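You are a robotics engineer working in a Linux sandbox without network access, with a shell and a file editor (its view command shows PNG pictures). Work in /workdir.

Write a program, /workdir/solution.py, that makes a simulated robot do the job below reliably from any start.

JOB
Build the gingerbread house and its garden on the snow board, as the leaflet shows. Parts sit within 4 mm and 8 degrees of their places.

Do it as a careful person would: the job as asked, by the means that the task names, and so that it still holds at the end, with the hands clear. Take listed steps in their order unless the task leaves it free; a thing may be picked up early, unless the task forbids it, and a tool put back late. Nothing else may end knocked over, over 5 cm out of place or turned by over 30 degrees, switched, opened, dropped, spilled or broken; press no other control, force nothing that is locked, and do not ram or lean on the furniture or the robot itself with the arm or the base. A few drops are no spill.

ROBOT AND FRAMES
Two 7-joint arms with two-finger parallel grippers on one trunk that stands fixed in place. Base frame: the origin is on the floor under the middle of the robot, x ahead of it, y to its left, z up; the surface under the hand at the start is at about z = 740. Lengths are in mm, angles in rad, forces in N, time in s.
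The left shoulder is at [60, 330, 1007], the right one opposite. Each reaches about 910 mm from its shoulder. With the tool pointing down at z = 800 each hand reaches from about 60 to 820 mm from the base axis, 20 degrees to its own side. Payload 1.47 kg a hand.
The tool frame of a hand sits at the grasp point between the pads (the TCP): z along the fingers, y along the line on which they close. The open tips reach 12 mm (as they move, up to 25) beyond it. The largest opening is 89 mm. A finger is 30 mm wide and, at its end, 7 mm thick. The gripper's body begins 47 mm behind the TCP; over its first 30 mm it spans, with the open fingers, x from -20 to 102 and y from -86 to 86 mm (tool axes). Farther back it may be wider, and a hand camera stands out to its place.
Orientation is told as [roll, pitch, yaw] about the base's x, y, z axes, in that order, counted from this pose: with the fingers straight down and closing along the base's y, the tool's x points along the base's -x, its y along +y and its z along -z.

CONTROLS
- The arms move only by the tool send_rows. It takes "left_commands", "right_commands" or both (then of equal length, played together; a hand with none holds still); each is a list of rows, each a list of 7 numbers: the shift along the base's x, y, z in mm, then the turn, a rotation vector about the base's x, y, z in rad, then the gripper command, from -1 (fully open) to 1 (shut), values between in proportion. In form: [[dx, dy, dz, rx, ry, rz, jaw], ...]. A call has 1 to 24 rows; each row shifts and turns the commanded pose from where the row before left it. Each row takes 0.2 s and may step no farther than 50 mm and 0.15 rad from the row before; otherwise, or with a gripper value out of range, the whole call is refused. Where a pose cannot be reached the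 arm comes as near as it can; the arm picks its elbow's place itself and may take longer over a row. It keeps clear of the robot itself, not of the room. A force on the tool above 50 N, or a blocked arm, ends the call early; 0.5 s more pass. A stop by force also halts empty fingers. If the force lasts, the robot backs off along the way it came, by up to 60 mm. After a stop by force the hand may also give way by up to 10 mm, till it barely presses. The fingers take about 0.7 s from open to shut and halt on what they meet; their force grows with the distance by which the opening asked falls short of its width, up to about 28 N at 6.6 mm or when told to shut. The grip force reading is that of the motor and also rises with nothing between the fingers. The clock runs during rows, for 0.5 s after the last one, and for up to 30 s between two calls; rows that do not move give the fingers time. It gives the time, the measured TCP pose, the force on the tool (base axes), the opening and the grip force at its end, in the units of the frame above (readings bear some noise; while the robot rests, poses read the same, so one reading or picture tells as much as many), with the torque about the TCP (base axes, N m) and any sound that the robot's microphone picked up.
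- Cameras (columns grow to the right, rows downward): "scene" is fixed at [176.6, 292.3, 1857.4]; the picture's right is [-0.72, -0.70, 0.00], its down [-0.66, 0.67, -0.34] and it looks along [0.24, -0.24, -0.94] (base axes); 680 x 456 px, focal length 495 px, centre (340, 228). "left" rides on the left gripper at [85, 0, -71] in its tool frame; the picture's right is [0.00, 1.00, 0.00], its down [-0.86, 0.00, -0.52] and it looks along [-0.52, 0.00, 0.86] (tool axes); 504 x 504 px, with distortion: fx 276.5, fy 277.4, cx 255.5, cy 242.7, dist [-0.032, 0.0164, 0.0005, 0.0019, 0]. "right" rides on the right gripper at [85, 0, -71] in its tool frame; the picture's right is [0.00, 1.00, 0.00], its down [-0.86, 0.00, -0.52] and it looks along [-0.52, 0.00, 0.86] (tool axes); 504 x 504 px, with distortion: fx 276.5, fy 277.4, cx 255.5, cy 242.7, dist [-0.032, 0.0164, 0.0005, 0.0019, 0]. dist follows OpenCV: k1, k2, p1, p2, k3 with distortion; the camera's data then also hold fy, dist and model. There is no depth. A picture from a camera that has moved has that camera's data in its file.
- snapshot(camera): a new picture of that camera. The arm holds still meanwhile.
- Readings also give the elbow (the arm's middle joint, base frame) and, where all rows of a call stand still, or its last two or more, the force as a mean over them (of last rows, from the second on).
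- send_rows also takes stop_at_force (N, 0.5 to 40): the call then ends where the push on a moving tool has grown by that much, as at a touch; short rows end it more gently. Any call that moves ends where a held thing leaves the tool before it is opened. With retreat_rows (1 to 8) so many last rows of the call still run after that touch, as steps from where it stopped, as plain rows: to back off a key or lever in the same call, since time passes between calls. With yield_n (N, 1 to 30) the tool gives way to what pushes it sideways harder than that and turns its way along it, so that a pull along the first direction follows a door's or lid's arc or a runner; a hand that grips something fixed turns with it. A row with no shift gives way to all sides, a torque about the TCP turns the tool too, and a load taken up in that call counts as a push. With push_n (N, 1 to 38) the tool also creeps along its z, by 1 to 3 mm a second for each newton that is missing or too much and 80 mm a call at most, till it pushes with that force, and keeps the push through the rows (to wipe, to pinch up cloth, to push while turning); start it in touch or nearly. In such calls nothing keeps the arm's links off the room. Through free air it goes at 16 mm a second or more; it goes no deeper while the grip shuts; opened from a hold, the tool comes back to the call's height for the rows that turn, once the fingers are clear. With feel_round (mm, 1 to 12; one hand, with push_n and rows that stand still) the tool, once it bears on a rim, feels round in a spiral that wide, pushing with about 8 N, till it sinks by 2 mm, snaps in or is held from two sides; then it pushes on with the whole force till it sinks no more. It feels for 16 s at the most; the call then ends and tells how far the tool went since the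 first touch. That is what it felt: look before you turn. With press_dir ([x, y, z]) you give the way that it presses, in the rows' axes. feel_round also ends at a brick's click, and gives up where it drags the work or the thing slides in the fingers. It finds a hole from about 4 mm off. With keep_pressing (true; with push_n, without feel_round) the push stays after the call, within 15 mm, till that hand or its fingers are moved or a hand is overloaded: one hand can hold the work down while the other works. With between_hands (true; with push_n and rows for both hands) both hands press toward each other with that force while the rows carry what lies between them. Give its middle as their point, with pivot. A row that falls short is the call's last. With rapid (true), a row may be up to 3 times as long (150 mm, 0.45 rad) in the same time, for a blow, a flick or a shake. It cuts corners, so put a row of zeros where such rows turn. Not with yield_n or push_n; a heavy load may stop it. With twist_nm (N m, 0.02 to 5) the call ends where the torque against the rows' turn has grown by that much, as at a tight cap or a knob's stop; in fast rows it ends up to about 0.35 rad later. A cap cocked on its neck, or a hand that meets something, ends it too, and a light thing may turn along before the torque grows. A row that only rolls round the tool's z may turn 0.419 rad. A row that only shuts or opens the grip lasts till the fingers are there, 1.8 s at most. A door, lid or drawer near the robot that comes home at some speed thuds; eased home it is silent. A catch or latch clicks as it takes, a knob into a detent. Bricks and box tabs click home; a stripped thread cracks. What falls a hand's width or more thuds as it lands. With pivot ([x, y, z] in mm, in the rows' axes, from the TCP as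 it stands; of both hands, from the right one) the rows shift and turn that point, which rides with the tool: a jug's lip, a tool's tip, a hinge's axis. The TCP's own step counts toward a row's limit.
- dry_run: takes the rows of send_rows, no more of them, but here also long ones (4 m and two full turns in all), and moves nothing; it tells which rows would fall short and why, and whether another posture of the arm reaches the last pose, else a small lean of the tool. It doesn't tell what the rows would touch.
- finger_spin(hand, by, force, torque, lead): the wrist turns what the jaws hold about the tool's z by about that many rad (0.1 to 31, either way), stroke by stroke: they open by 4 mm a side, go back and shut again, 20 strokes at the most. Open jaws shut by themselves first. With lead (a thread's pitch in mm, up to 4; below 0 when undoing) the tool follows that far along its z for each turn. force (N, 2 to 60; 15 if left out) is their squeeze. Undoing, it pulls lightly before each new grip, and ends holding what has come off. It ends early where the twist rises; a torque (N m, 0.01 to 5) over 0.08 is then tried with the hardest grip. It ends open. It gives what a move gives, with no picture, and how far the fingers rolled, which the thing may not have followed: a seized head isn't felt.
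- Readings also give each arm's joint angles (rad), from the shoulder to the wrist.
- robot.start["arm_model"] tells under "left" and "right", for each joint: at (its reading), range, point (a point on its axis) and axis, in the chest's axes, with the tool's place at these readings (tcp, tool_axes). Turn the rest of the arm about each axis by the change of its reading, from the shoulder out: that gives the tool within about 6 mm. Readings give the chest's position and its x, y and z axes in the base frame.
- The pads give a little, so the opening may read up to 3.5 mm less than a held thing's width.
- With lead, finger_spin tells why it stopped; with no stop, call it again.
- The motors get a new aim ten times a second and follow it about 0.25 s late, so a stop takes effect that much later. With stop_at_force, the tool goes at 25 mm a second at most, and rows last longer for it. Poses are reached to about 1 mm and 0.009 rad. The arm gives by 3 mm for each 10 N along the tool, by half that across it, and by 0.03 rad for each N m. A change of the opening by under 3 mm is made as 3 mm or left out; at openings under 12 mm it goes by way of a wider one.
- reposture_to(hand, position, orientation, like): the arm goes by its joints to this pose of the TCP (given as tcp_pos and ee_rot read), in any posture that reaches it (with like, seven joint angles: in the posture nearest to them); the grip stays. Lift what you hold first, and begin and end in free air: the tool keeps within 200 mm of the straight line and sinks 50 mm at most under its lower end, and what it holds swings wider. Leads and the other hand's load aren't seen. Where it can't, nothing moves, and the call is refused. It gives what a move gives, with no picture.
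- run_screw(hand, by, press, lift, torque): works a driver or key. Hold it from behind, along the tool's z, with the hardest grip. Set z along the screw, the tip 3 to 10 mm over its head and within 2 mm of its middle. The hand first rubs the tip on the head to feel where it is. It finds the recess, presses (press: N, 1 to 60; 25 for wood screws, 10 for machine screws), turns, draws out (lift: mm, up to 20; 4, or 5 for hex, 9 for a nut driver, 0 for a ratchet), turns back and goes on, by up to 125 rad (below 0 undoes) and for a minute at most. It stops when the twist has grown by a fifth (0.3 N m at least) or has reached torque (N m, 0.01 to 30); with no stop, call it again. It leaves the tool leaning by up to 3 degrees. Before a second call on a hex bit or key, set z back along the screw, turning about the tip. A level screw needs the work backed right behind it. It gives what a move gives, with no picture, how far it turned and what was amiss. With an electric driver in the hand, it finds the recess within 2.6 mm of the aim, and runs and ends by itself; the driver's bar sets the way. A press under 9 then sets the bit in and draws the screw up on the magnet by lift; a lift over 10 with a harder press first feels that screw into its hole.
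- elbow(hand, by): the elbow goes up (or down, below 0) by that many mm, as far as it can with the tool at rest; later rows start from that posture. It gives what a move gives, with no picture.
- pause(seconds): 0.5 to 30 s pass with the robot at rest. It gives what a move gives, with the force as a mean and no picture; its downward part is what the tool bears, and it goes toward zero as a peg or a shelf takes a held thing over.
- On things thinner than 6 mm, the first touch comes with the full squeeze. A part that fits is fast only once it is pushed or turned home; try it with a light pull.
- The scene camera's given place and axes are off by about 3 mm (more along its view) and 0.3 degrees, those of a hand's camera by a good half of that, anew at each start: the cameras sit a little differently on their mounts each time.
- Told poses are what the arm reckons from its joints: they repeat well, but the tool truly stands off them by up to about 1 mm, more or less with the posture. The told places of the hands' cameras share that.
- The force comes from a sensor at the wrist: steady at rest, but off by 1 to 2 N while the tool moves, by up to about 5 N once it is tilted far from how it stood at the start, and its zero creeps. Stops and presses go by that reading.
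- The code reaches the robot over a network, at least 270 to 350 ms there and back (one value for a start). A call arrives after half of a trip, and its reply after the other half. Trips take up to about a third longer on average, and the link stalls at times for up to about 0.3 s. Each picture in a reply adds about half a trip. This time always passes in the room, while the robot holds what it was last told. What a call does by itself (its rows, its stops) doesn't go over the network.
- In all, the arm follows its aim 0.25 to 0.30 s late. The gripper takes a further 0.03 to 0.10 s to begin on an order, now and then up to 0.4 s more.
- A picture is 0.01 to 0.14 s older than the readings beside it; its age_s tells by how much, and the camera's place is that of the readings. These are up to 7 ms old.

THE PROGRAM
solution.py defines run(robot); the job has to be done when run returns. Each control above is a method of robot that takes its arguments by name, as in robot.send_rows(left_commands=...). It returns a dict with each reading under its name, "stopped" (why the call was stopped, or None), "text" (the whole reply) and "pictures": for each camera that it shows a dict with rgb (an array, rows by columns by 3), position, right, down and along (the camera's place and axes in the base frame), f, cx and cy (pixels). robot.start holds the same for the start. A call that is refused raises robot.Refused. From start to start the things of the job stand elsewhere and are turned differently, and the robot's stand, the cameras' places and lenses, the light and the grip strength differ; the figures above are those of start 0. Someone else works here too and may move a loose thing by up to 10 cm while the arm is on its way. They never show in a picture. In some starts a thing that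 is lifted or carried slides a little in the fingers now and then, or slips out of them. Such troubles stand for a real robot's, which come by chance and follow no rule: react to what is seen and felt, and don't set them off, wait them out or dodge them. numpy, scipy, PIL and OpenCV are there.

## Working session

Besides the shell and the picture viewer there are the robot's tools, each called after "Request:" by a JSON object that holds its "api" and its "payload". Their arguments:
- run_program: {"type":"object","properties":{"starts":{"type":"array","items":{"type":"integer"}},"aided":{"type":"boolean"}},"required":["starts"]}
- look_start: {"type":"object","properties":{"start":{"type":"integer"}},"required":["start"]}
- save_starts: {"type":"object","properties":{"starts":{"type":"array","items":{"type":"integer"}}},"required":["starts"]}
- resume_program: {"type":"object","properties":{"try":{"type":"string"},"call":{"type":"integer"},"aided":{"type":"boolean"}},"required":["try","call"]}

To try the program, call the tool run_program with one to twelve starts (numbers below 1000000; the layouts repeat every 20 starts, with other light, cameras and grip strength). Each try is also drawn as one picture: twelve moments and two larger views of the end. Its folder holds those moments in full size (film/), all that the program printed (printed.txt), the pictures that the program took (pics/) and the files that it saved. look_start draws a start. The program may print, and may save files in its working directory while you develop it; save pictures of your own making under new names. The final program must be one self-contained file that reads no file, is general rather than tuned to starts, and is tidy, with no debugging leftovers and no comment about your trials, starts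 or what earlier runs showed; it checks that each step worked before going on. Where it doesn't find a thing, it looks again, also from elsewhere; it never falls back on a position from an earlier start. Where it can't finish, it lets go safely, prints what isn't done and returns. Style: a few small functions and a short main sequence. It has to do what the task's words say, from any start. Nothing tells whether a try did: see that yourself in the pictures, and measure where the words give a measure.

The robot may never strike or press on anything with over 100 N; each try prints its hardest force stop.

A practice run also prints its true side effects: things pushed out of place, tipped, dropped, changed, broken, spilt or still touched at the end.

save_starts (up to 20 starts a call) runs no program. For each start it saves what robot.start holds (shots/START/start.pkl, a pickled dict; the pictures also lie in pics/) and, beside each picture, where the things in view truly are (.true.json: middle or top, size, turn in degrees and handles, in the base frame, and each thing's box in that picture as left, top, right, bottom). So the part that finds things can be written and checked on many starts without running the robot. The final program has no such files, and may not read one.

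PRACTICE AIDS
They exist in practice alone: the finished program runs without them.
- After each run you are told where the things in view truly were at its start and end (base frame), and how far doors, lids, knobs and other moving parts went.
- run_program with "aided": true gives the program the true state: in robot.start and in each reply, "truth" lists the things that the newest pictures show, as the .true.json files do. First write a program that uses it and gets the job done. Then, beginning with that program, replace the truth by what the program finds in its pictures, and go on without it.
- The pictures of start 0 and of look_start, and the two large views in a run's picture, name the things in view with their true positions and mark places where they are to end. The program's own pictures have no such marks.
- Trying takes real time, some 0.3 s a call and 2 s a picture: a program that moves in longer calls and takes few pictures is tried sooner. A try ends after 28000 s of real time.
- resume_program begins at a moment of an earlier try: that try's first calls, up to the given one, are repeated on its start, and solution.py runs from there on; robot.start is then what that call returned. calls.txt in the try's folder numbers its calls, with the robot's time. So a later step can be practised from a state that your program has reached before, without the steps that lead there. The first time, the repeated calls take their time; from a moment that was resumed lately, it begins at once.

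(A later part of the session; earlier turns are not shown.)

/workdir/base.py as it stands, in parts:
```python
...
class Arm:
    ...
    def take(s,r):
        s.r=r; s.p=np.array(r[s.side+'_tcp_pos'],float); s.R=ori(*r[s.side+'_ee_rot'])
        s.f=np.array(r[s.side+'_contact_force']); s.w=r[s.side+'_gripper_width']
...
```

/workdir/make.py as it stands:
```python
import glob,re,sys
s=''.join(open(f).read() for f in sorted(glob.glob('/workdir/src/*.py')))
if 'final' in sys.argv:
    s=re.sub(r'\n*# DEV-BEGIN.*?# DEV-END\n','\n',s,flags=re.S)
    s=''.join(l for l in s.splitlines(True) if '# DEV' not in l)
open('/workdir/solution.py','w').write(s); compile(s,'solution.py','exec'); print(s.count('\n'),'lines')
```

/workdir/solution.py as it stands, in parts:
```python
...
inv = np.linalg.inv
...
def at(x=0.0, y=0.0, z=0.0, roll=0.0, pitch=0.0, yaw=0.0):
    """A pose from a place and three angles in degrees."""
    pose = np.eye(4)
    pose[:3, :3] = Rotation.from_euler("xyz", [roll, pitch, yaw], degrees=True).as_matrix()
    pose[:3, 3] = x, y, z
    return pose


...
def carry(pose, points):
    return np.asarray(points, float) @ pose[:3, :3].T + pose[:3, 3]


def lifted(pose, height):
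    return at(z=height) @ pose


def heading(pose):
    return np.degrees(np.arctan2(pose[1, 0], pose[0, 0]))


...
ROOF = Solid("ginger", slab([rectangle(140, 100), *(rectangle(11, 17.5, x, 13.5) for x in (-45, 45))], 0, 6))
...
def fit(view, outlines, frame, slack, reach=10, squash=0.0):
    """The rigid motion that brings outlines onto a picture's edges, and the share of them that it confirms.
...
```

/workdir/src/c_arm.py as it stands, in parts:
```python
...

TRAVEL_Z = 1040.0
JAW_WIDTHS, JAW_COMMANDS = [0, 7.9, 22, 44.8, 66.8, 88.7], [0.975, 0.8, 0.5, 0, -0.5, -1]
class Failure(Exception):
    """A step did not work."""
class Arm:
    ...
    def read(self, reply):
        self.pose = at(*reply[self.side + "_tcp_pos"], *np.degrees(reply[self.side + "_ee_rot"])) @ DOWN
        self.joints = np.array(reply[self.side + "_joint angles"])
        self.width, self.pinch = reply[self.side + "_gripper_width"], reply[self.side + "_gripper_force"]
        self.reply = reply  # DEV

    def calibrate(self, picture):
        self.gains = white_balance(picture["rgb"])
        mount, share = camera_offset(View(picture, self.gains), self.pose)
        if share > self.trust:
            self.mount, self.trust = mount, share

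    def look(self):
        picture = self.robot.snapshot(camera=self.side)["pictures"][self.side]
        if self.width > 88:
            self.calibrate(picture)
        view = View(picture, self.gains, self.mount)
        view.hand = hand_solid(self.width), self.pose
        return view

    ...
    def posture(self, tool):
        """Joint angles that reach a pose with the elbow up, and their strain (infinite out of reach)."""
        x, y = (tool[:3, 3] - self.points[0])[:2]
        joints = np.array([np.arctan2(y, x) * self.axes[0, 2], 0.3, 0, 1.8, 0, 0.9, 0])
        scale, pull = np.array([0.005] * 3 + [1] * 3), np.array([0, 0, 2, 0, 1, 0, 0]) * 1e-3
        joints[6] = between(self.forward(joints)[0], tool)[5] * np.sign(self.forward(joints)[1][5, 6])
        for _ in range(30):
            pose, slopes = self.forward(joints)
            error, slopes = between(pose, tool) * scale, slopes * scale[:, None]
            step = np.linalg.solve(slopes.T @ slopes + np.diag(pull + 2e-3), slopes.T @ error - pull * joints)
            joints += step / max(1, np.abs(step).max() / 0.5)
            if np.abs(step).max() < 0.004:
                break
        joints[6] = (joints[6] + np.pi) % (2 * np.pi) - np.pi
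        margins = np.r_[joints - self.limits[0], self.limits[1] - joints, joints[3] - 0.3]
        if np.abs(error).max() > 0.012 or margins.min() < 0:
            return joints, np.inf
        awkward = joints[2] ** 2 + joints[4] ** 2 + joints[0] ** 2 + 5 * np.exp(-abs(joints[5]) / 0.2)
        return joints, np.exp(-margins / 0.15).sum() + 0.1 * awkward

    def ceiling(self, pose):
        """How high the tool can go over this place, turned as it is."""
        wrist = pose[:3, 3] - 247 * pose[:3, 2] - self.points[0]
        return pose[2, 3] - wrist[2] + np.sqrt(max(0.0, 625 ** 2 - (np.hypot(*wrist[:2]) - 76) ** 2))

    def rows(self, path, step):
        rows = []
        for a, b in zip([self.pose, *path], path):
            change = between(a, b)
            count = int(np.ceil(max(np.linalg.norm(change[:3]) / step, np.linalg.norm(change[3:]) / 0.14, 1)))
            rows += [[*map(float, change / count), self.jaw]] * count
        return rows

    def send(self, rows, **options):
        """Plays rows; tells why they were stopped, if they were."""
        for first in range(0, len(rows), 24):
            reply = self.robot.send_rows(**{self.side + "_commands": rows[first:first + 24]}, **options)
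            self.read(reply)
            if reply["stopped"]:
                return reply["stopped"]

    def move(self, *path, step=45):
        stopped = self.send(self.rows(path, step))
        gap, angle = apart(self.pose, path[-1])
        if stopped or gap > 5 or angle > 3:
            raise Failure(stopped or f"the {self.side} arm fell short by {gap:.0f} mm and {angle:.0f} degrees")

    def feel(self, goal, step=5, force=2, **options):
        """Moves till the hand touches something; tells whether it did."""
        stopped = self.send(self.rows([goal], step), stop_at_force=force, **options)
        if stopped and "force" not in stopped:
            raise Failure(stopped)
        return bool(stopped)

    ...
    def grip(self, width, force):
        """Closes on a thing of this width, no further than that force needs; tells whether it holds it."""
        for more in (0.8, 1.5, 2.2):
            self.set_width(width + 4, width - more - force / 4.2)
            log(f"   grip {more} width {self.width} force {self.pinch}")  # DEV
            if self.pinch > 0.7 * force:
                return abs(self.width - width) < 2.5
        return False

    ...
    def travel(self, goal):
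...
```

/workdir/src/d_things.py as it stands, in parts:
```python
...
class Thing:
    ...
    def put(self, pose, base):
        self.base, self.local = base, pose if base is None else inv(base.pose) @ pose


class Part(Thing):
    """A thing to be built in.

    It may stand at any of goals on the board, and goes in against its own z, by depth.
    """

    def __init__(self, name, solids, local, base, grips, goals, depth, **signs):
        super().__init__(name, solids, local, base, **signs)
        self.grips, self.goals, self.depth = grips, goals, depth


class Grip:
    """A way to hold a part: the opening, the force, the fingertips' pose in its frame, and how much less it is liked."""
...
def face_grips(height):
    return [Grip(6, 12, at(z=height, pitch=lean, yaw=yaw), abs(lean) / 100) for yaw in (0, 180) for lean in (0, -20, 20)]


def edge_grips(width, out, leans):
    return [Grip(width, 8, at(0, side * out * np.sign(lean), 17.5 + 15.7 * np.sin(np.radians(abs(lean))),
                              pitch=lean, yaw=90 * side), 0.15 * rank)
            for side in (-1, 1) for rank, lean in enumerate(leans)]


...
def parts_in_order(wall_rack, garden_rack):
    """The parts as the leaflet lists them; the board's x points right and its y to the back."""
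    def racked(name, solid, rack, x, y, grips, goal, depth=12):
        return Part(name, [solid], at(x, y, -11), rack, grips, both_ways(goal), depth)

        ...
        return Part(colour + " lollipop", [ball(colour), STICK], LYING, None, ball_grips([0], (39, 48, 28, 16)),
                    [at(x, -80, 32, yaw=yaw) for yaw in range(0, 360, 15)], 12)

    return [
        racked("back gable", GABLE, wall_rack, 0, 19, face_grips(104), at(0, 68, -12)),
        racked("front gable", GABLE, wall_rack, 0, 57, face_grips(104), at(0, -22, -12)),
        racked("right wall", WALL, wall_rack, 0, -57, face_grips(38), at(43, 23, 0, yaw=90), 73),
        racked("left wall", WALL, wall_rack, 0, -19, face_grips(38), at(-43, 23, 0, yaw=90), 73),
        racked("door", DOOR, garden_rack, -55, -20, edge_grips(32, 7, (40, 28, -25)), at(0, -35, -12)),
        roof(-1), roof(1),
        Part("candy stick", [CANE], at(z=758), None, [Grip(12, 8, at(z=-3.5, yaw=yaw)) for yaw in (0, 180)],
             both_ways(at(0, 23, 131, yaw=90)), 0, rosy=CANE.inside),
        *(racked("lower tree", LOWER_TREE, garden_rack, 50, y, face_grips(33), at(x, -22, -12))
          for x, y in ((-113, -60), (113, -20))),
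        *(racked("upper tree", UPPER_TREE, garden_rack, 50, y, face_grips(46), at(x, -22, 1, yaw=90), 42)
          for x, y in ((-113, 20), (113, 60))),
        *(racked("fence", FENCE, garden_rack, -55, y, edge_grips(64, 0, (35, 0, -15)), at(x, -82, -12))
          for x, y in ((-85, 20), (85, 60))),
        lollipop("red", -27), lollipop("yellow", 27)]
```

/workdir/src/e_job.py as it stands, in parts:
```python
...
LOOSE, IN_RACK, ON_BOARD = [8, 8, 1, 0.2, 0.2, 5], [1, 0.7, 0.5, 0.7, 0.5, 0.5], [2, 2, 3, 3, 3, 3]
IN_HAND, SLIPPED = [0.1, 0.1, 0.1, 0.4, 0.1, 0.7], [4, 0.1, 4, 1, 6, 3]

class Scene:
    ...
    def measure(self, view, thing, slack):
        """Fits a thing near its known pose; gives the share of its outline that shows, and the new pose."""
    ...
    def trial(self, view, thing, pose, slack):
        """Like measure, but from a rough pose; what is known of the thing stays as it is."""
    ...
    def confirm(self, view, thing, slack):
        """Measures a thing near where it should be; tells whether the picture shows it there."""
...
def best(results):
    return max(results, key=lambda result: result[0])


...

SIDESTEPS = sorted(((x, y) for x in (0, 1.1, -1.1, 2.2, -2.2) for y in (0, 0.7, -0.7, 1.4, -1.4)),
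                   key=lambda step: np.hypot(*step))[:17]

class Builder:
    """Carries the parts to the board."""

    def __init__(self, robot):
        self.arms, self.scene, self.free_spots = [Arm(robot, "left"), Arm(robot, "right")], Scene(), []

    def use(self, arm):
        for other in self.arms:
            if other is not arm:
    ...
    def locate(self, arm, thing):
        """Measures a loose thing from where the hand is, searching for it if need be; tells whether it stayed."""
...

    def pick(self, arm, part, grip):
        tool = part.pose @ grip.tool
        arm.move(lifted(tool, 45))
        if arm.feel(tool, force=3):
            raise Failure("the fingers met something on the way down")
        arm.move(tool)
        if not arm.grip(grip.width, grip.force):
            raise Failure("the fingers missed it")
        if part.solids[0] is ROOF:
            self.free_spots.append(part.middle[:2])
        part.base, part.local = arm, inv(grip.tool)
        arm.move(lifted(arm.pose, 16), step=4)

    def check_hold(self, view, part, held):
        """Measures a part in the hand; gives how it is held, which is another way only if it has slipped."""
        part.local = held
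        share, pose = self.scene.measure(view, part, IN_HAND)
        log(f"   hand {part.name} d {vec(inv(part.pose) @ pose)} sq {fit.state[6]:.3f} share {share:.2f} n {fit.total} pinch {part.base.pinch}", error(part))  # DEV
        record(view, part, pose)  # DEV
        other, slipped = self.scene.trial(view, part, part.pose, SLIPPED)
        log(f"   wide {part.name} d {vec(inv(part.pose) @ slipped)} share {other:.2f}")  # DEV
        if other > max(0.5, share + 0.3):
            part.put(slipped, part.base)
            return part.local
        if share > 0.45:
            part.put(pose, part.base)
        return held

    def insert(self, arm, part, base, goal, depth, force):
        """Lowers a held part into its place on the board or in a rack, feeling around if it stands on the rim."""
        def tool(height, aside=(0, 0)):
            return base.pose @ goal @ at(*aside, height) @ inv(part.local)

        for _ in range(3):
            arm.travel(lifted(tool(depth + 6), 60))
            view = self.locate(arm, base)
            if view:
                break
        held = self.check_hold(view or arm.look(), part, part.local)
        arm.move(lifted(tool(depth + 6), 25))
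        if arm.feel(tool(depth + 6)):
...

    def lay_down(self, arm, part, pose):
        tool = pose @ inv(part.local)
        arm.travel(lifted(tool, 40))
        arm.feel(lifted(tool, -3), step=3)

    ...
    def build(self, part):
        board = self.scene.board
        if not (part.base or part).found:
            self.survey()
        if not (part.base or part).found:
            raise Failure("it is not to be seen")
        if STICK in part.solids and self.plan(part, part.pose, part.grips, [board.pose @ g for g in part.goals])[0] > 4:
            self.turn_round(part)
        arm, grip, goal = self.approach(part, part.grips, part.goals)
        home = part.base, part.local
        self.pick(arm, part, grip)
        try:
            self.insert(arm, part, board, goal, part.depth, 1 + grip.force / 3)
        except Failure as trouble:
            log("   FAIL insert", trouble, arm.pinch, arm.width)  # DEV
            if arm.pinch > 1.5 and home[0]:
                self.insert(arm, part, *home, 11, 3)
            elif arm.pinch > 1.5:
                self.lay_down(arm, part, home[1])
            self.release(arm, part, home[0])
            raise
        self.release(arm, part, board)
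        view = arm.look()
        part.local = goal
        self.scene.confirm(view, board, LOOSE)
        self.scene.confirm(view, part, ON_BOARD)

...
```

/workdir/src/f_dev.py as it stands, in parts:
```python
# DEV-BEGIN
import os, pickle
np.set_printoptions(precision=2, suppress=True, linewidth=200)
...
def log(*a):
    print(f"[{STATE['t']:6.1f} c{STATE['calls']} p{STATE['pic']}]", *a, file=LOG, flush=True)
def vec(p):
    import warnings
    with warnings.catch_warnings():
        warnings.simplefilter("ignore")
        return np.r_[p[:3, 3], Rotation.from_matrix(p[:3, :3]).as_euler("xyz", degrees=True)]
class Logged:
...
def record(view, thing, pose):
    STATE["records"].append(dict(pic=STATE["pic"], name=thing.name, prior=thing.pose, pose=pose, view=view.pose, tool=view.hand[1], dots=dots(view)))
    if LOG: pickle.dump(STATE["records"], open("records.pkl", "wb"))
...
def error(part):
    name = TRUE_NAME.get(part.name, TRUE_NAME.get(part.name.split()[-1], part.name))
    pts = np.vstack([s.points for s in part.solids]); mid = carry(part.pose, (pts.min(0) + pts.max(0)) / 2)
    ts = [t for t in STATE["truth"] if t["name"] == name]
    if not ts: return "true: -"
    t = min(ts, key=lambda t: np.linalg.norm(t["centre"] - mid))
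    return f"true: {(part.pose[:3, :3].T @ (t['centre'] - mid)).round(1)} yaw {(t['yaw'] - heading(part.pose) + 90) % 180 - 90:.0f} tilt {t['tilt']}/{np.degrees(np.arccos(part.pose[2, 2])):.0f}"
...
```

View /workdir/tmp/a.png

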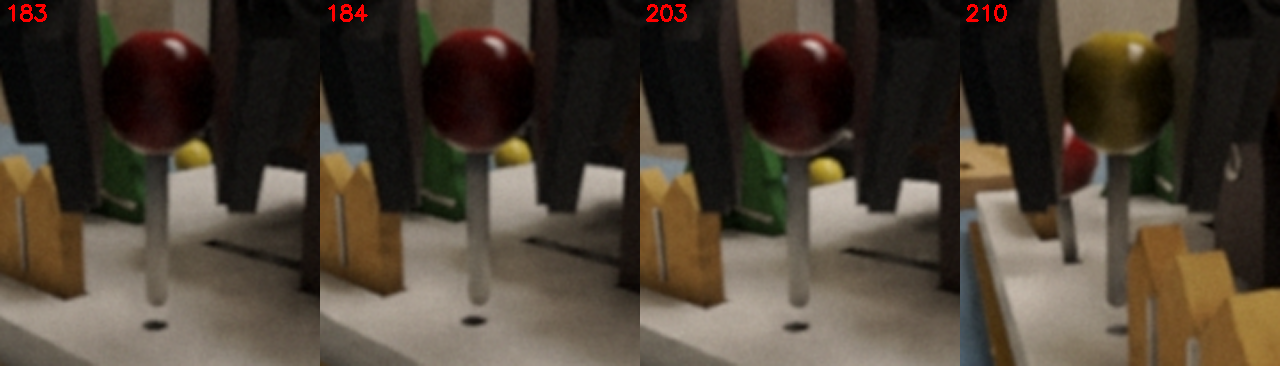

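```bash
cd /workdir && rm src/g_exp.py && python3 - <<'EOF'
p='src/c_arm.py'; s=open(p).read()
s=s.replace('''    def look(self):
        picture''','''    def look(self):
        self.read(self.robot.pause(seconds=0.5))
        picture''')
s=s.replace('''        stopped = self.send(self.rows(path, step))
''','''        stopped = self.send(self.rows(path, step) + [[0, 0, 0, 0, 0, 0, self.jaw]] * 2)
''')
s=s.replace('''            if self.pinch > 0.7 * force:''','''            if self.pinch > min(0.7 * force, 9):''')
s=s.replace('''        awkward = joints[2] ** 2 + joints[4] ** 2 + joints[0] ** 2 + 5 * np.exp(-abs(joints[5]) / 0.2)
        return joints, np.exp(-margins / 0.15).sum() + 0.1 * awkward''','''        awkward = joints[2] ** 2 + joints[4] ** 2 + joints[0] ** 2 + 5 * np.exp(-abs(joints[5]) / 0.2)
        across = -self.sign * carry(tool, [0, 0, -WRIST])[1]
        return joints, np.exp(-margins / 0.15).sum() + 0.1 * awkward + np.exp((across - 260) / 30)''')
s=s.replace('wrist = pose[:3, 3] - 247 * pose[:3, 2] - self.points[0]','wrist = carry(pose, [0, 0, -WRIST]) - self.points[0]')
s=s.replace('TRAVEL_Z = 1040.0','TRAVEL_Z, WRIST = 1040.0, 247.0')
open(p,'w').write(s)

p='src/d_things.py'; s=open(p).read()
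s=s.replace('Grip(6, 12, at(z=height','Grip(6, 18, at(z=height')
s=s.replace('''def edge_grips(width, out, leans):
    return [Grip(width, 8, at(0, side * out * np.sign(lean), 17.5 + 15.7 * np.sin(np.radians(abs(lean))),
                              pitch=lean''','''def edge_grips(width, force, out, leans):
    return [Grip(width, force, at(0, side * out * np.sign(lean), 17.5 + 15.7 * np.sin(np.radians(abs(lean))),
                                  pitch=lean''')
s=s.replace('edge_grips(32, 7, (40, 28, -25))','edge_grips(32, 16, 7, (40, 28, -25))').replace('edge_grips(64, 0, (35, 0, -15))','edge_grips(64, 13, 0, (35, 0, -15))')
s=s.replace('''    It may stand at any of goals on the board, and goes in against its own z, by depth.
    """

    def __init__(self, name, solids, local, base, grips, goals, depth, **signs):
        super().__init__(name, solids, local, base, **signs)
        self.grips, self.goals, self.depth = grips, goals, depth''','''    It may stand at any of goals on the board, and goes in against its own z, by depth.
    With no depth given, it stands in a slot.
    """

    def __init__(self, name, solids, local, base, grips, goals, depth, **signs):
        super().__init__(name, solids, local, base, **signs)
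        self.grips, self.goals, self.depth = grips, goals, depth
        self.grip = None''')
s=s.replace('grips, goal, depth=12):','grips, goal, depth=None):')
open(p,'w').write(s)

p='src/e_job.py'; s=open(p).read()
a=s.index('SIDESTEPS = '); b=s.index('class Builder')
s=s[:a]+'''SIDESTEPS = [(0, 0), (2.5, 0), (-2.5, 0), (0, 1.5), (0, -1.5), (5, 0), (-5, 0), (2.5, -1.5), (-2.5, 1.5), (7.5, 0), (-7.5, 0)]
LEAN = 9


'''+s[b:]
a=s.index('    def pick('); b=s.index('    def lay_down')
s=s[:a]+'''    def pick(self, arm, part, grip):
        tool = part.pose @ grip.tool
        arm.move(lifted(tool, 45))
        if arm.feel(tool, force=3):
            raise Failure("the fingers met something on the way down")
        arm.move(tool)
        if not arm.grip(grip.width, grip.force):
            raise Failure("the fingers missed it")
        if part.solids[0] is ROOF:
            self.free_spots.append(part.middle[:2])
        part.base, part.local, part.grip = arm, inv(grip.tool), grip
        arm.move(lifted(arm.pose, 16), step=4)

    def check_hold(self, view, part):
        """Measures how a part sits in the hand, unless the camera sees only its edge."""
        log(f"   hand {part.name} pinch {part.base.pinch} width {part.base.width}", error(part))  # DEV
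        if part.grip.width < 10:
            return
        share, pose = self.scene.measure(view, part, IN_HAND)
        log(f"   tight {part.name} d {vec(inv(part.pose) @ pose)} sq {fit.state[6]:.3f} share {share:.2f} n {fit.total}")  # DEV
        record(view, part, pose)  # DEV
        other, slipped = best(self.scene.trial(view, part, lifted(part.pose, -drop), SLIPPED) for drop in (0, 6))
        log(f"   wide {part.name} d {vec(inv(part.pose) @ slipped)} share {other:.2f}")  # DEV
        if max(share, other) > 0.45:
            part.put(slipped if other > share + 0.15 else pose, part.base)

    def hover(self, arm, part, base, entry):
        """Carries a part over an entry on the board or a rack, and measures both there."""
        for _ in range(3):
            arm.travel(lifted(base.pose @ entry @ inv(part.local), 70))
            view = self.locate(arm, base)
            if view:
                self.check_hold(view, part)
                return arm.move(lifted(base.pose @ entry @ inv(part.local), 35))
        raise Failure(f"the {base.name} does not stay in place")

    def press(self, arm, part, pose, **options):
        """Moves a held part toward a pose, till it bears with a force that its grip can take."""
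        force = part.grip.force
        options = {"step": force / 9, "force": 1 + force / 4.5} | options
        return arm.feel(pose @ inv(part.local), **options)

    def slot_in(self, arm, part, base, goal):
        """Sets a plate down leaning, slides it till its lower edge catches in the slot, and pushes it home."""
        depth, spot, facing = -goal[2, 3], at(*goal[:2, 3]), at(yaw=heading(goal))
        self.hover(arm, part, base, spot @ at(roll=LEAN) @ facing)
        for x, y in SIDESTEPS:
            rim = base.pose @ spot @ at(x, 3 + 2 * y, roll=LEAN) @ facing
            self.press(arm, part, lifted(rim, 10), step=4)
            if not self.press(arm, part, lifted(rim, -3), step=0.8, force=2):
                log("   no touch")  # DEV
            log(f"   touch {vec(inv(base.pose @ spot) @ part.pose @ inv(facing))} F {arm.force()}")  # DEV
            top = part.pose[2, 3]
            stop = self.press(arm, part, base.pose @ at(0, -6.5, -1.8) @ inv(base.pose) @ part.pose, step=0.6)
            log(f"   slide {stop} {vec(inv(base.pose @ spot) @ part.pose @ inv(facing))} F {arm.force()}")  # DEV
            self.press(arm, part, part.pose @ at(z=-7), step=1, yield_n=1.2)
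            log(f"   push {vec(inv(base.pose @ spot) @ part.pose @ inv(facing))} F {arm.force()}")  # DEV
            if part.pose[2, 3] < top - 3.5:
                part.put(lifted(part.pose, rim[2, 3] + 0.4 - top), arm)
                middle = carry(part.pose, [0, 0, 3])
                arm.move(at(*middle[:2], middle[2] - 3, yaw=heading(part.pose)) @ inv(part.local), step=4)
                log(f"   upright {vec(inv(base.pose @ spot) @ part.pose @ inv(facing))} F {arm.force()}")  # DEV
                self.press(arm, part, part.pose @ at(z=-11), step=1.2, yield_n=1.2)
                log(f"   aside {x, y} at {vec(inv(base.pose @ goal) @ part.pose)} F {arm.force()}")  # DEV
                if part.pose[2, 3] < rim[2, 3] - depth + 3:
                    return
            arm.move(lifted(arm.pose, max(top, rim[2, 3]) + 12 - part.pose[2, 3]), step=5)
            self.refresh(arm, part, base)
        raise Failure("it does not go in")

    def refresh(self, arm, part, base):
        view = arm.look()
        self.scene.confirm(view, base, [2, 2, 0.7, 0.2, 0.2, 0.7])
        self.check_hold(view, part)

    def lower_in(self, arm, part, goal):
        """Lowers a part into its place, giving way to what guides it, and tries beside it if it stands on a rim."""
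        board, depth = self.scene.board, part.depth
        self.hover(arm, part, board, goal @ at(z=depth))
        self.press(arm, part, board.pose @ goal @ at(z=depth + 12), step=4)
        for x, y in SIDESTEPS:
            self.refresh(arm, part, board)
            self.press(arm, part, board.pose @ goal @ at(x, y, depth + 8), step=2)
            self.press(arm, part, board.pose @ goal @ at(x, y, depth - 1), step=0.8, force=2)
            log(f"   touch {vec(inv(board.pose @ goal) @ part.pose)} F {arm.force()}")  # DEV
            self.press(arm, part, board.pose @ goal @ at(x, y, -5), yield_n=1.2)
            log(f"   aside {x, y} at {vec(inv(board.pose @ goal) @ part.pose)} F {arm.force()}")  # DEV
            if (inv(board.pose @ goal) @ part.pose)[2, 3] < max(5, 0.3 * depth):
                return
            arm.move(board.pose @ goal @ at(x, y, depth + 12) @ inv(part.local), step=6)
        raise Failure("it does not go in")

'''+s[b:]
s=s.replace('''            self.insert(arm, part, board, goal, part.depth, 1 + grip.force / 3)
''','''            self.slot_in(arm, part, board, goal) if part.depth is None else self.lower_in(arm, part, goal)
''').replace('self.insert(arm, part, *home, 11, 3)','self.slot_in(arm, part, *home)')
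s=s.replace("arm.feel(lifted(tool, -3), step=3)","arm.feel(lifted(tool, 8))\n        arm.feel(lifted(tool, -3), step=0.8)")
s=s.replace("IN_HAND, SLIPPED = [0.1, 0.1, 0.1, 0.4, 0.1, 0.7], [4, 0.1, 4, 1, 6, 3]","IN_HAND, SLIPPED = [0.3, 0.1, 0.3, 0.7, 0.5, 0.3], [3, 0.1, 3, 1, 6, 2]")
open(p,'w').write(s)
p='src/c_arm.py'; s=open(p).read()
s=s.replace('''    def calibrate(''','''    def force(self): return np.array(self.reply[self.side + "_contact_force"])  # DEV
    def calibrate(''')
open(p,'w').write(s)
p='src/f_dev.py'; s=open(p).read()
s=s.replace('''    import warnings
    with warnings.catch_warnings():
        warnings.simplefilter("ignore")
        return np.r_[p[:3, 3], Rotation.from_matrix(p[:3, :3]).as_euler("xyz", degrees=True)]''','''    return np.r_[p[:3, 3], Rotation.from_matrix(p[:3, :3]).as_euler("xyz", degrees=True)].round(1)''').replace('import os, pickle','import os, pickle, warnings\nwarnings.simplefilter("ignore")')
open(p,'w').write(s)
EOF
python3 make.py; (python3 t4.py 2 18 > tmp/t4a.txt 2>&1 &  python3 t4.py 0 8 > tmp/t4b.txt 2>&1; wait); cat tmp/t4a.txt tmp/t4b.txt; grep -n "def rows" -A8 solution.py | head -12
```

```text
1016 lines
2 [407.  52. -92.] L0:0.1 L0:0.1 L0:0.4 L0:0.3 R2:1.3 L0:1.4 R2:0.8 L0:0.3 R0:0.4 R0:0.2 R0:0.6 R0:0.4 R2:0.8 R2:0.8 L0:1.3 FAIL-yellow lollipop (turn 0.9 n10 0.4) 20
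18 [555.  96. -99.] L0:0.1 L0:0.1 L0:0.3 L0:0.2 L0:1.4 R2:0.4 L0:0.2 L1:0.3 L5:0.6 R0:0.2 R2:1.6 R0:0.4 R2:1.0 R5:1.0 FAIL-red lollipop (turn 0.8 n13 0.3) L1:1.5 13
0 [415.  99. -92.] L0:0.1 L0:0.1 L0:0.3 L0:0.3 R2:1.4 L2:0.6 L0:0.5 L1:0.3 L5:0.7 R0:0.3 L1:0.9 R0:0.5 R2:1.0 R2:0.8 FAIL-red lollipop (turn 0.9 n12 0.4) R0:1.2 19
8 [449. 100.  98.] L0:0.1 L0:0.1 L0:0.3 L0:0.3 L5:1.0 L0:0.6 R2:0.5 L1:0.3 R3:0.1 R3:0.7 R3:0.4 R3:0.9 R2:0.5 L5:0.7 R0:0.8 R1:1.2 10
442:    def rows(self, path, step):
443-        rows = []
444-        for a, b in zip([self.pose, *path], path):
445-            change = between(a, b)
446-            count = int(np.ceil(max(np.linalg.norm(change[:3]) / step, np.linalg.norm(change[3:]) / 0.14, 1)))
447-            rows += [[*map(float, change / count), self.jaw]] * count
448-        return rows
449-
450-    def send(self, rows, **options):
```

```bash
cd /workdir && python3 - <<'EOF'
p='src/e_job.py'; s=open(p).read()
a=s.index('            if not self.press(arm, part, lifted(rim, -3)'); b=s.index('            self.refresh(arm, part, base)')
s=s[:a]+'''            self.press(arm, part, rim @ at(z=-9), step=0.8, force=2)
            log(f"   touch {vec(inv(base.pose @ spot) @ part.pose @ inv(facing))} F {arm.force()}")  # DEV
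            if part.pose[2, 3] > rim[2, 3] - 6:
                part.put(lifted(part.pose, rim[2, 3] + 0.4 - part.pose[2, 3]), arm)
                stop = self.press(arm, part, base.pose @ at(0, -6.5, -1.8) @ inv(base.pose) @ part.pose, step=0.6)
                log(f"   slide {stop} {vec(inv(base.pose @ spot) @ part.pose @ inv(facing))} F {arm.force()}")  # DEV
                self.press(arm, part, part.pose @ at(z=-7), step=1, yield_n=1.2)
                log(f"   push {vec(inv(base.pose @ spot) @ part.pose @ inv(facing))} F {arm.force()}")  # DEV
            if part.pose[2, 3] < rim[2, 3] - 3:
                upright = at(*carry(part.pose, [0, 0, 3]), yaw=heading(part.pose)) @ at(z=-3)
                arm.move(upright @ inv(part.local), step=4)
                log(f"   upright {vec(inv(base.pose @ spot) @ part.pose @ inv(facing))} F {arm.force()}")  # DEV
                self.press(arm, part, part.pose @ at(z=-11), step=1.2, yield_n=1.2)
                log(f"   aside {x, y} at {vec(inv(base.pose @ goal) @ part.pose)} F {arm.force()}")  # DEV
                if part.pose[2, 3] < rim[2, 3] - depth + 3:
                    return
            arm.move(lifted(arm.pose, rim[2, 3] + 12 - part.pose[2, 3]), step=5)
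'''+s[b:]
open(p,'w').write(s)
EOF
python3 make.py
```

```text
1015 lines
```

Request:
{"api": "run_program", "payload": {"starts": [100,101,106,117], "aided": true}}

```text
start 100: the program ran to its end; ended at 1562 s after 778 calls; force stops 0; side effects: none; picture: runs/017_start100/film.png
truly, at the start (base frame, mm): snow board middle [415.0, 99.0, 750.0], turned -92.0 degrees; gable wall middle [566.0, 405.0, 814.0], turned -92.0 degrees; gable wall middle [604.0, 403.0, 814.0], turned -92.0 degrees; chocolate door panel middle [465.0, -135.0, 777.0], turned -90.0 degrees; lower tree piece middle [424.0, -240.0, 774.0], turned -90.0 degrees; lower tree piece middle [464.0, -240.0, 774.0], turned -90.0 degrees; biscuit fence middle [505.0, -135.0, 769.0], turned -90.0 degrees; biscuit fence middle [545.0, -136.0, 769.0], turned -90.0 degrees; side wall middle [490.0, 407.0, 777.0], turned -92.0 degrees; roof panel middle [347.0, 465.0, 751.0], turned -115.0 degrees; upper tree piece middle [504.0, -240.0, 781.0], turned -90.0 degrees; side wall middle [528.0, 406.0, 777.0], turned -92.0 degrees; roof panel middle [317.0, -147.0, 751.0], turned -86.0 degrees; upper tree piece middle [544.0, -241.0, 781.0], turned -90.0 degrees; red lollipop middle [578.0, -44.0, 748.0], turned -138.0 degrees; yellow lollipop middle [260.0, 78.0, 748.0], turned -23.0 degrees
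truly, at the end (base frame, mm): snow board middle [415.0, 99.0, 750.0], turned -92.0 degrees; gable wall middle [484.0, 98.0, 815.0], turned 88.0 degrees; gable wall middle [395.0, 100.0, 815.0], turned 88.0 degrees; chocolate door panel middle [381.0, 100.0, 778.0], turned 88.0 degrees; lower tree piece middle [397.0, 213.0, 775.0], turned -92.0 degrees; lower tree piece middle [392.0, -13.0, 775.0], turned 89.0 degrees; biscuit fence middle [337.0, 187.0, 770.0], turned 88.0 degrees; biscuit fence middle [542.0, -134.0, 769.0], turned -90.0 degrees; side wall middle [439.0, 56.0, 790.0], turned 178.0 degrees; roof panel middle [442.0, 142.0, 856.0], turned 178.0 degrees; upper tree piece middle [397.0, 214.0, 795.0], turned 179.0 degrees; side wall middle [441.0, 142.0, 790.0], turned 178.0 degrees; roof panel middle [440.0, 55.0, 856.0], turned -2.0 degrees; upper tree piece middle [392.0, -14.0, 795.0], turned 179.0 degrees; red lollipop middle [339.0, 130.0, 776.0], turned 122.0 degrees; yellow lollipop middle [336.0, 76.0, 776.0], turned 138.0 degrees
The fence is not built in: it does not go in
The fence is not built in: it does not go in

start 101: the program ran to its end; ended at 1529 s after 802 calls; force stops 0; side effects: none; picture: runs/017_start101/film.png
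truly, at the start (base frame, mm): snow board middle [426.0, -66.0, 750.0], turned -84.0 degrees; gable wall middle [579.0, 218.0, 814.0], turned -82.0 degrees; gable wall middle [617.0, 223.0, 814.0], turned -82.0 degrees; chocolate door panel middle [520.0, -290.0, 777.0], turned -90.0 degrees; lower tree piece middle [480.0, -395.0, 774.0], turned -90.0 degrees; lower tree piece middle [520.0, -395.0, 774.0], turned -90.0 degrees; biscuit fence middle [560.0, -290.0, 769.0], turned -90.0 degrees; biscuit fence middle [600.0, -290.0, 769.0], turned -90.0 degrees; side wall middle [504.0, 207.0, 777.0], turned -82.0 degrees; roof panel middle [371.0, 254.0, 751.0], turned 174.0 degrees; upper tree piece middle [560.0, -395.0, 781.0], turned -90.0 degrees; side wall middle [541.0, 212.0, 777.0], turned -82.0 degrees; roof panel middle [374.0, -452.0, 751.0], turned 106.0 degrees; upper tree piece middle [600.0, -395.0, 781.0], turned -90.0 degrees; red lollipop middle [694.0, -195.0, 748.0], turned -12.0 degrees; yellow lollipop middle [692.0, -373.0, 748.0], turned 13.0 degrees
truly, at the end (base frame, mm): snow board middle [426.0, -67.0, 750.0], turned -84.0 degrees; gable wall middle [495.0, -59.0, 815.0], turned -84.0 degrees; gable wall middle [406.0, -69.0, 815.0], turned -84.0 degrees; lower tree piece middle [470.0, -395.0, 774.0], turned -91.0 degrees; lower tree piece middle [418.0, -181.0, 775.0], turned -84.0 degrees; biscuit fence middle [337.0, 8.0, 770.0], turned 96.0 degrees; biscuit fence middle [355.0, -160.0, 770.0], turned 96.0 degrees; side wall middle [455.0, -106.0, 790.0], turned 6.0 degrees; roof panel middle [446.0, -21.0, 856.0], turned -174.0 degrees; upper tree piece middle [396.0, 45.0, 794.0], turned 6.0 degrees; roof panel middle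 [457.0, -107.0, 856.0], turned 6.0 degrees; upper tree piece middle [417.0, -181.0, 795.0], turned 6.0 degrees; red lollipop middle [345.0, -49.0, 775.0], turned 10.0 degrees; yellow lollipop middle [349.0, -101.0, 776.0], turned 55.0 degrees; candy stick middle [443.0, -65.0, 891.0], turned 96.0 degrees
he lower tree is not built in: it does not go in
The lower tree is not built in: it does not go in

start 106: the program crashed; ended at 1251 s after 674 calls; force stops 0; side effects: none; picture: runs/017_start106/film.png
truly, at the start (base frame, mm): snow board middle [510.0, -64.0, 750.0], turned 82.0 degrees; gable wall middle [628.0, 214.0, 814.0], turned -85.0 degrees; gable wall middle [666.0, 217.0, 814.0], turned -85.0 degrees; chocolate door panel middle [564.0, -327.0, 777.0], turned -80.0 degrees; lower tree piece middle [544.0, -437.0, 774.0], turned -80.0 degrees; lower tree piece middle [583.0, -430.0, 774.0], turned -80.0 degrees; biscuit fence middle [604.0, -320.0, 769.0], turned -80.0 degrees; biscuit fence middle [643.0, -312.0, 769.0], turned -80.0 degrees; side wall middle [552.0, 208.0, 777.0], turned -85.0 degrees; roof panel middle [430.0, 187.0, 751.0], turned -166.0 degrees; upper tree piece middle [622.0, -423.0, 781.0], turned -80.0 degrees; side wall middle [590.0, 211.0, 777.0], turned -85.0 degrees; roof panel middle [406.0, -315.0, 751.0], turned -90.0 degrees; upper tree piece middle [662.0, -416.0, 781.0], turned -80.0 degrees; red lollipop middle [399.0, -455.0, 748.0], turned 44.0 degrees; yellow lollipop middle [646.0, -491.0, 755.0], turned -5.0 degrees
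truly, at the end (base frame, mm): snow board middle [510.0, -64.0, 750.0], turned 83.0 degrees; gable wall middle [441.0, -55.0, 816.0], turned -97.0 degrees; gable wall middle [530.0, -66.0, 815.0], turned -97.0 degrees; chocolate door panel middle [564.0, -325.0, 777.0], turned -80.0 degrees; lower tree piece middle [543.0, -437.0, 774.0], turned -80.0 degrees; lower tree piece middle [544.0, 46.0, 775.0], turned 83.0 degrees; biscuit fence middle [578.0, -158.0, 770.0], turned -97.0 degrees; biscuit fence middle [642.0, -312.0, 769.0], turned -80.0 degrees; side wall middle [491.0, -17.0, 790.0], turned -7.0 degrees; roof panel middle [492.0, -17.0, 856.0], turned 172.0 degrees; upper tree piece middle [519.0, -178.0, 794.0], turned -7.0 degrees; side wall middle [480.0, -102.0, 790.0], turned -8.0 degrees; roof panel middle [480.0, -104.0, 856.0], turned -8.0 degrees; upper tree piece middle [543.0, 48.0, 795.0], turned -8.0 degrees; red lollipop middle [399.0, -455.0, 748.0], turned 44.0 degrees; yellow lollipop middle [649.0, -491.0, 755.0], turned -4.0 degrees
The door is not built in: it found no way there; nothing moved
The door is not built in: the fingers missed it
The lower tree is not built in: it does not go in
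The lower tree is not built in: it does not go in
The fence is not built in: it found no way there; nothing moved
Traceback (most recent call last):
  File "solution.py", line 956, in run
    builder.build(part)
    ~~~~~~~~~~~~~^^^^^^
  File "solution.py", line 920, in build
    self.slot_in(arm, part, board, goal) if part.depth is None else self.lower_in(arm, part, goal)
    ~~~~~~~~~~~~^^^^^^^^^^^^^^^^^^^^^^^^
  File "solution.py", line 839, in slot_in
    self.hover(arm, part, base, spot @ at(roll=LEAN) @ facing)
    ~~~~~~~~~~^^^^^^^^^^^^^^^^^^^^^^^^^^^^^^^^^^^^^^^^^^^^^^^^
  File "solution.py", line 823, in hover
    arm.travel(lifted(base.pose @ entry @ inv(part.local), 70))
    ~~~~~~~~~~^^^^^^^^^^^^^^^^^^^^^^^^^^^^^^^^^^^^^^^^^^^^^^^^^
  File "solution.py", line 504, in travel
    self.read(self.robot.reposture_to(hand=self.side, position=path[-2][:3, 3].tolist(),
              ~~~~~~~~~~~~~~~~~~~~~~~^^^^^^^^^^^^^^^^^^^^^^^^^^^^^^^^^^^^^^^^^^^^^^^^^^^
  File "solution.py", line 982, in call
    r = getattr(s.robot, name)(**kw)
Refused: it found no way there; nothing moved

During handling of the above exception, another exception occurred:

Traceback (most recent call last):
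  File "solution.py", line 961, in run
    builder.retreat()
    ~~~~~~~~~~~~~~~^^
  File "solution.py", line 939, in retreat
    self.release(arm, part, None)
    ~~~~~~~~~~~~^^^^^^^^^^^^^^^^^
  File "solution.py", line 895, in release
    arm.move(lifted(arm.pose, 40))
    ~~~~~~~~^^^^^^^^^^^^^^^^^^^^^^
  File "solution.py", line 462, in move
    raise Failure(stopped or f"the {self.side} arm fell short by {gap:.0f} mm and {angle:.0f} degrees")
<run_path>.Failure: the right arm fell short by 35 mm and 0 degrees

start 117: the program crashed; ended at 279 s after 145 calls; force stops 0; side effects: none; picture: runs/017_start117/film.png
truly, at the start (base frame, mm): snow board middle [464.0, 63.0, 750.0], turned 95.0 degrees; gable wall middle [708.0, 307.0, 814.0], turned -98.0 degrees; gable wall middle [746.0, 302.0, 814.0], turned -98.0 degrees; chocolate door panel middle [585.0, -181.0, 777.0], turned -80.0 degrees; lower tree piece middle [564.0, -291.0, 774.0], turned -80.0 degrees; lower tree piece middle [603.0, -284.0, 774.0], turned -80.0 degrees; biscuit fence middle [624.0, -174.0, 769.0], turned -80.0 degrees; biscuit fence middle [664.0, -167.0, 769.0], turned -80.0 degrees; side wall middle [633.0, 317.0, 777.0], turned -98.0 degrees; roof panel middle [496.0, 419.0, 751.0], turned 58.0 degrees; upper tree piece middle [643.0, -277.0, 781.0], turned -80.0 degrees; side wall middle [671.0, 312.0, 777.0], turned -98.0 degrees; roof panel middle [418.0, -262.0, 751.0], turned -179.0 degrees; upper tree piece middle [682.0, -270.0, 781.0], turned -80.0 degrees; red lollipop middle [748.0, -271.0, 748.0], turned 173.0 degrees; yellow lollipop middle [346.0, -160.0, 748.0], turned 144.0 degrees
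truly, at the end (base frame, mm): snow board middle [467.0, 64.0, 750.0], turned 95.0 degrees; gable wall middle [399.0, 59.0, 816.0], turned 95.0 degrees; gable wall middle [487.0, 66.0, 816.0], turned -85.0 degrees; chocolate door panel middle [585.0, -180.0, 777.0], turned -80.0 degrees; lower tree piece middle [564.0, -291.0, 774.0], turned -80.0 degrees; lower tree piece middle [603.0, -284.0, 774.0], turned -80.0 degrees; biscuit fence middle [624.0, -174.0, 769.0], turned -80.0 degrees; biscuit fence middle [664.0, -167.0, 769.0], turned -80.0 degrees; side wall middle [439.0, 106.0, 791.0], turned -175.0 degrees; roof panel middle [496.0, 419.0, 751.0], turned 58.0 degrees; upper tree piece middle [643.0, -277.0, 781.0], turned -80.0 degrees; side wall middle [446.0, 20.0, 791.0], turned -175.0 degrees; roof panel middle [418.0, -262.0, 751.0], turned -179.0 degrees; yellow lollipop middle [346.0, -160.0, 748.0], turned 144.0 degrees; candy stick middle [679.0, 139.0, 758.0], turned -157.0 degrees; garden rack middle [614.0, -231.0, 749.0], turned -80.0 degrees
The door is not built in: it found no way there; nothing moved
Traceback (most recent call last):
  File "solution.py", line 956, in run
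    builder.build(part)
    ~~~~~~~~~~~~~^^^^^^
  File "solution.py", line 920, in build
    self.slot_in(arm, part, board, goal) if part.depth is None else self.lower_in(arm, part, goal)
    ~~~~~~~~~~~~^^^^^^^^^^^^^^^^^^^^^^^^
  File "solution.py", line 839, in slot_in
    self.hover(arm, part, base, spot @ at(roll=LEAN) @ facing)
    ~~~~~~~~~~^^^^^^^^^^^^^^^^^^^^^^^^^^^^^^^^^^^^^^^^^^^^^^^^
  File "solution.py", line 823, in hover
    arm.travel(lifted(base.pose @ entry @ inv(part.local), 70))
    ~~~~~~~~~~^^^^^^^^^^^^^^^^^^^^^^^^^^^^^^^^^^^^^^^^^^^^^^^^^
  File "solution.py", line 504, in travel
    self.read(self.robot.reposture_to(hand=self.side, position=path[-2][:3, 3].tolist(),
              ~~~~~~~~~~~~~~~~~~~~~~~^^^^^^^^^^^^^^^^^^^^^^^^^^^^^^^^^^^^^^^^^^^^^^^^^^^
  File "solution.py", line 982, in call
    r = getattr(s.robot, name)(**kw)
Refused: it found no way there; nothing moved

During handling of the above exception, another exception occurred:

Traceback (most recent call last):
  File "solution.py", line 961, in run
    builder.retreat()
    ~~~~~~~~~~~~~~~^^
  File "solution.py", line 939, in retreat
    self.release(arm, part, None)
    ~~~~~~~~~~~~^^^^^^^^^^^^^^^^^
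  File "solution.py", line 894, in release
    arm.move(arm.pose @ at(z=-30) if part.solids[0] is ROOF else lifted(arm.pose, 30), step=10)
    ~~~~~~~~^^^^^^^^^^^^^^^^^^^^^^^^^^^^^^^^^^^^^^^^^^^^^^^^^^^^^^^^^^^^^^^^^^^^^^^^^^^^^^^^^^^
  File "solution.py", line 462, in move
    raise Failure(stopped or f"the {self.side} arm fell short by {gap:.0f} mm and {angle:.0f} degrees")
<run_path>.Failure: the right arm fell short by 9 mm and 0 degrees
```

```bash
cd /workdir && ls && wc -l src/*.py && cat lg.sh && cat make.py && cat dev.py
```

```text
base.py
dev.py
geo.py
kin.py
lg.sh
m1.py
m2.py
m3.py
make.py
pics
runs
rv.py
sheet.py
shots
solution.py
src
st.py
st2.py
st3.py
st4.py
st5.py
st6.py
start0
survey.py
t1.py
t2.py
t3.py
t4.py
t5.py
t6.py
t7.py
t8.py
t9.py
tmp
  164 src/a_geometry.py
  191 src/b_vision.py
  156 src/c_arm.py
  100 src/d_things.py
  353 src/e_job.py
   51 src/f_dev.py
 1015 total
#!/bin/bash
sed 's/  */ /g; s/\[ /[/g; s/ \]/]/g; s/-0\. /0 /g; s/ 0\. / 0 /g' $1/log.txt | cut -c1-${2:-170}
import glob,re,sys
s=''.join(open(f).read() for f in sorted(glob.glob('/workdir/src/*.py')))
if 'final' in sys.argv:
    s=re.sub(r'\n*# DEV-BEGIN.*?# DEV-END\n','\n',s,flags=re.S)
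    s=''.join(l for l in s.splitlines(True) if '# DEV' not in l)
open('/workdir/solution.py','w').write(s); compile(s,'solution.py','exec'); print(s.count('\n'),'lines')
import glob,json,os,pickle,sys,time
os.environ['NOLOG']='1'
import numpy as np, cv2
exec(compile(''.join(open(f).read() for f in sorted(glob.glob('/workdir/src/*.py'))),'/workdir/solution.py','exec'))
from geo import load,save
def tile(ims,cols,out='/workdir/tmp/a.png'):
    ims=list(ims)
    while len(ims)%cols: ims.append(ims[0]*0)
    save(out,np.vstack([np.hstack(ims[i:i+cols]) for i in range(0,len(ims),cols)]))
class Fake:
    def __init__(s,n): s.start=pickle.load(open(f'/workdir/shots/{n%20}/start.pkl','rb'))
def layout(n):
    th={}
    for c in ['scene','left','right']:
        for t in json.load(open(f'/workdir/shots/{n%20}/pics/000_{c}.true.json'))['things']: th[(t['name'],tuple(t['centre']))]=t
    by={}
    for (k,c),t in sorted(th.items()): by.setdefault(k,[]).append(t)
    return by
def true_scene(n,scene):
    L=layout(n); b=L['snow board'][0]; scene.board.local=at(*b['centre'][:2],760,yaw=b['yaw'])
    def rack(name,names,local):
        ts=[t for k in names for t in L.get(k,[])]
        t=ts[0]; c=np.mean([t['centre'] for t in ts],0); return at(*c[:2],758,yaw=t['yaw'])@at(*(-np.array(local)))
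    scene.things[1].local=rack('w',['gable wall'],(0,38)); scene.things[2].local=rack('g',['chocolate door panel'],(-55,-20))
    for p,t in zip([p for p in scene.parts if p.name=='roof panel'],L['roof panel']): p.local=at(*t['centre'][:2],740,yaw=t['yaw'])
    for p in scene.parts:
        if 'lolli' in p.name:
            t=L[p.name][0]; p.local=at(*t['centre'][:2],751,yaw=t['yaw']-90)@at(x=16,pitch=78)
        if p.name=='candy stick': p.local=at(b['centre'][0]+175,b['centre'][1]+70,758,yaw=71+n*40)
    scene.things[3].local=at(b['centre'][0]+290,b['centre'][1]-200,740,yaw=-90)
    for t in scene.things: t.found=True
PAL=dict(blue=(60,110,220),white=(255,255,255),ginger=(150,70,10),wood=(230,180,100),green=(0,190,0),red=(255,0,0),yellow=(255,255,0),pink=(255,120,220))
def classes(v):
    im=sum(v.maps[k][...,None]*np.array(c) for k,c in PAL.items())+(v.maps['neutral']-v.maps['white'])[...,None]*90
    return im.clip(0,255).astype(np.uint8)[::-1,::-1]
def pics(d): return sorted((f for f in glob.glob(d+'/pics/*.png') if not f.split('/')[-1].startswith('000')),key=lambda f:int(f.split('/')[-1].split('_')[0]))
def survey_views(d):
    out=[]
    for s in pickle.load(open(d+'/survey.pkl','rb')):
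        p=load(pics(d)[s['pic']-1]); g=white_balance(p['rgb']); m,sh=camera_offset(View(p,g),s['tool']); v=View(p,g,m); v.hand=hand_solid(89),s['tool']; v.share=sh; v.pic=p; out.append(v)
    return out
def up(im): return np.ascontiguousarray(im.astype(np.uint8)[::-1,::-1])
```

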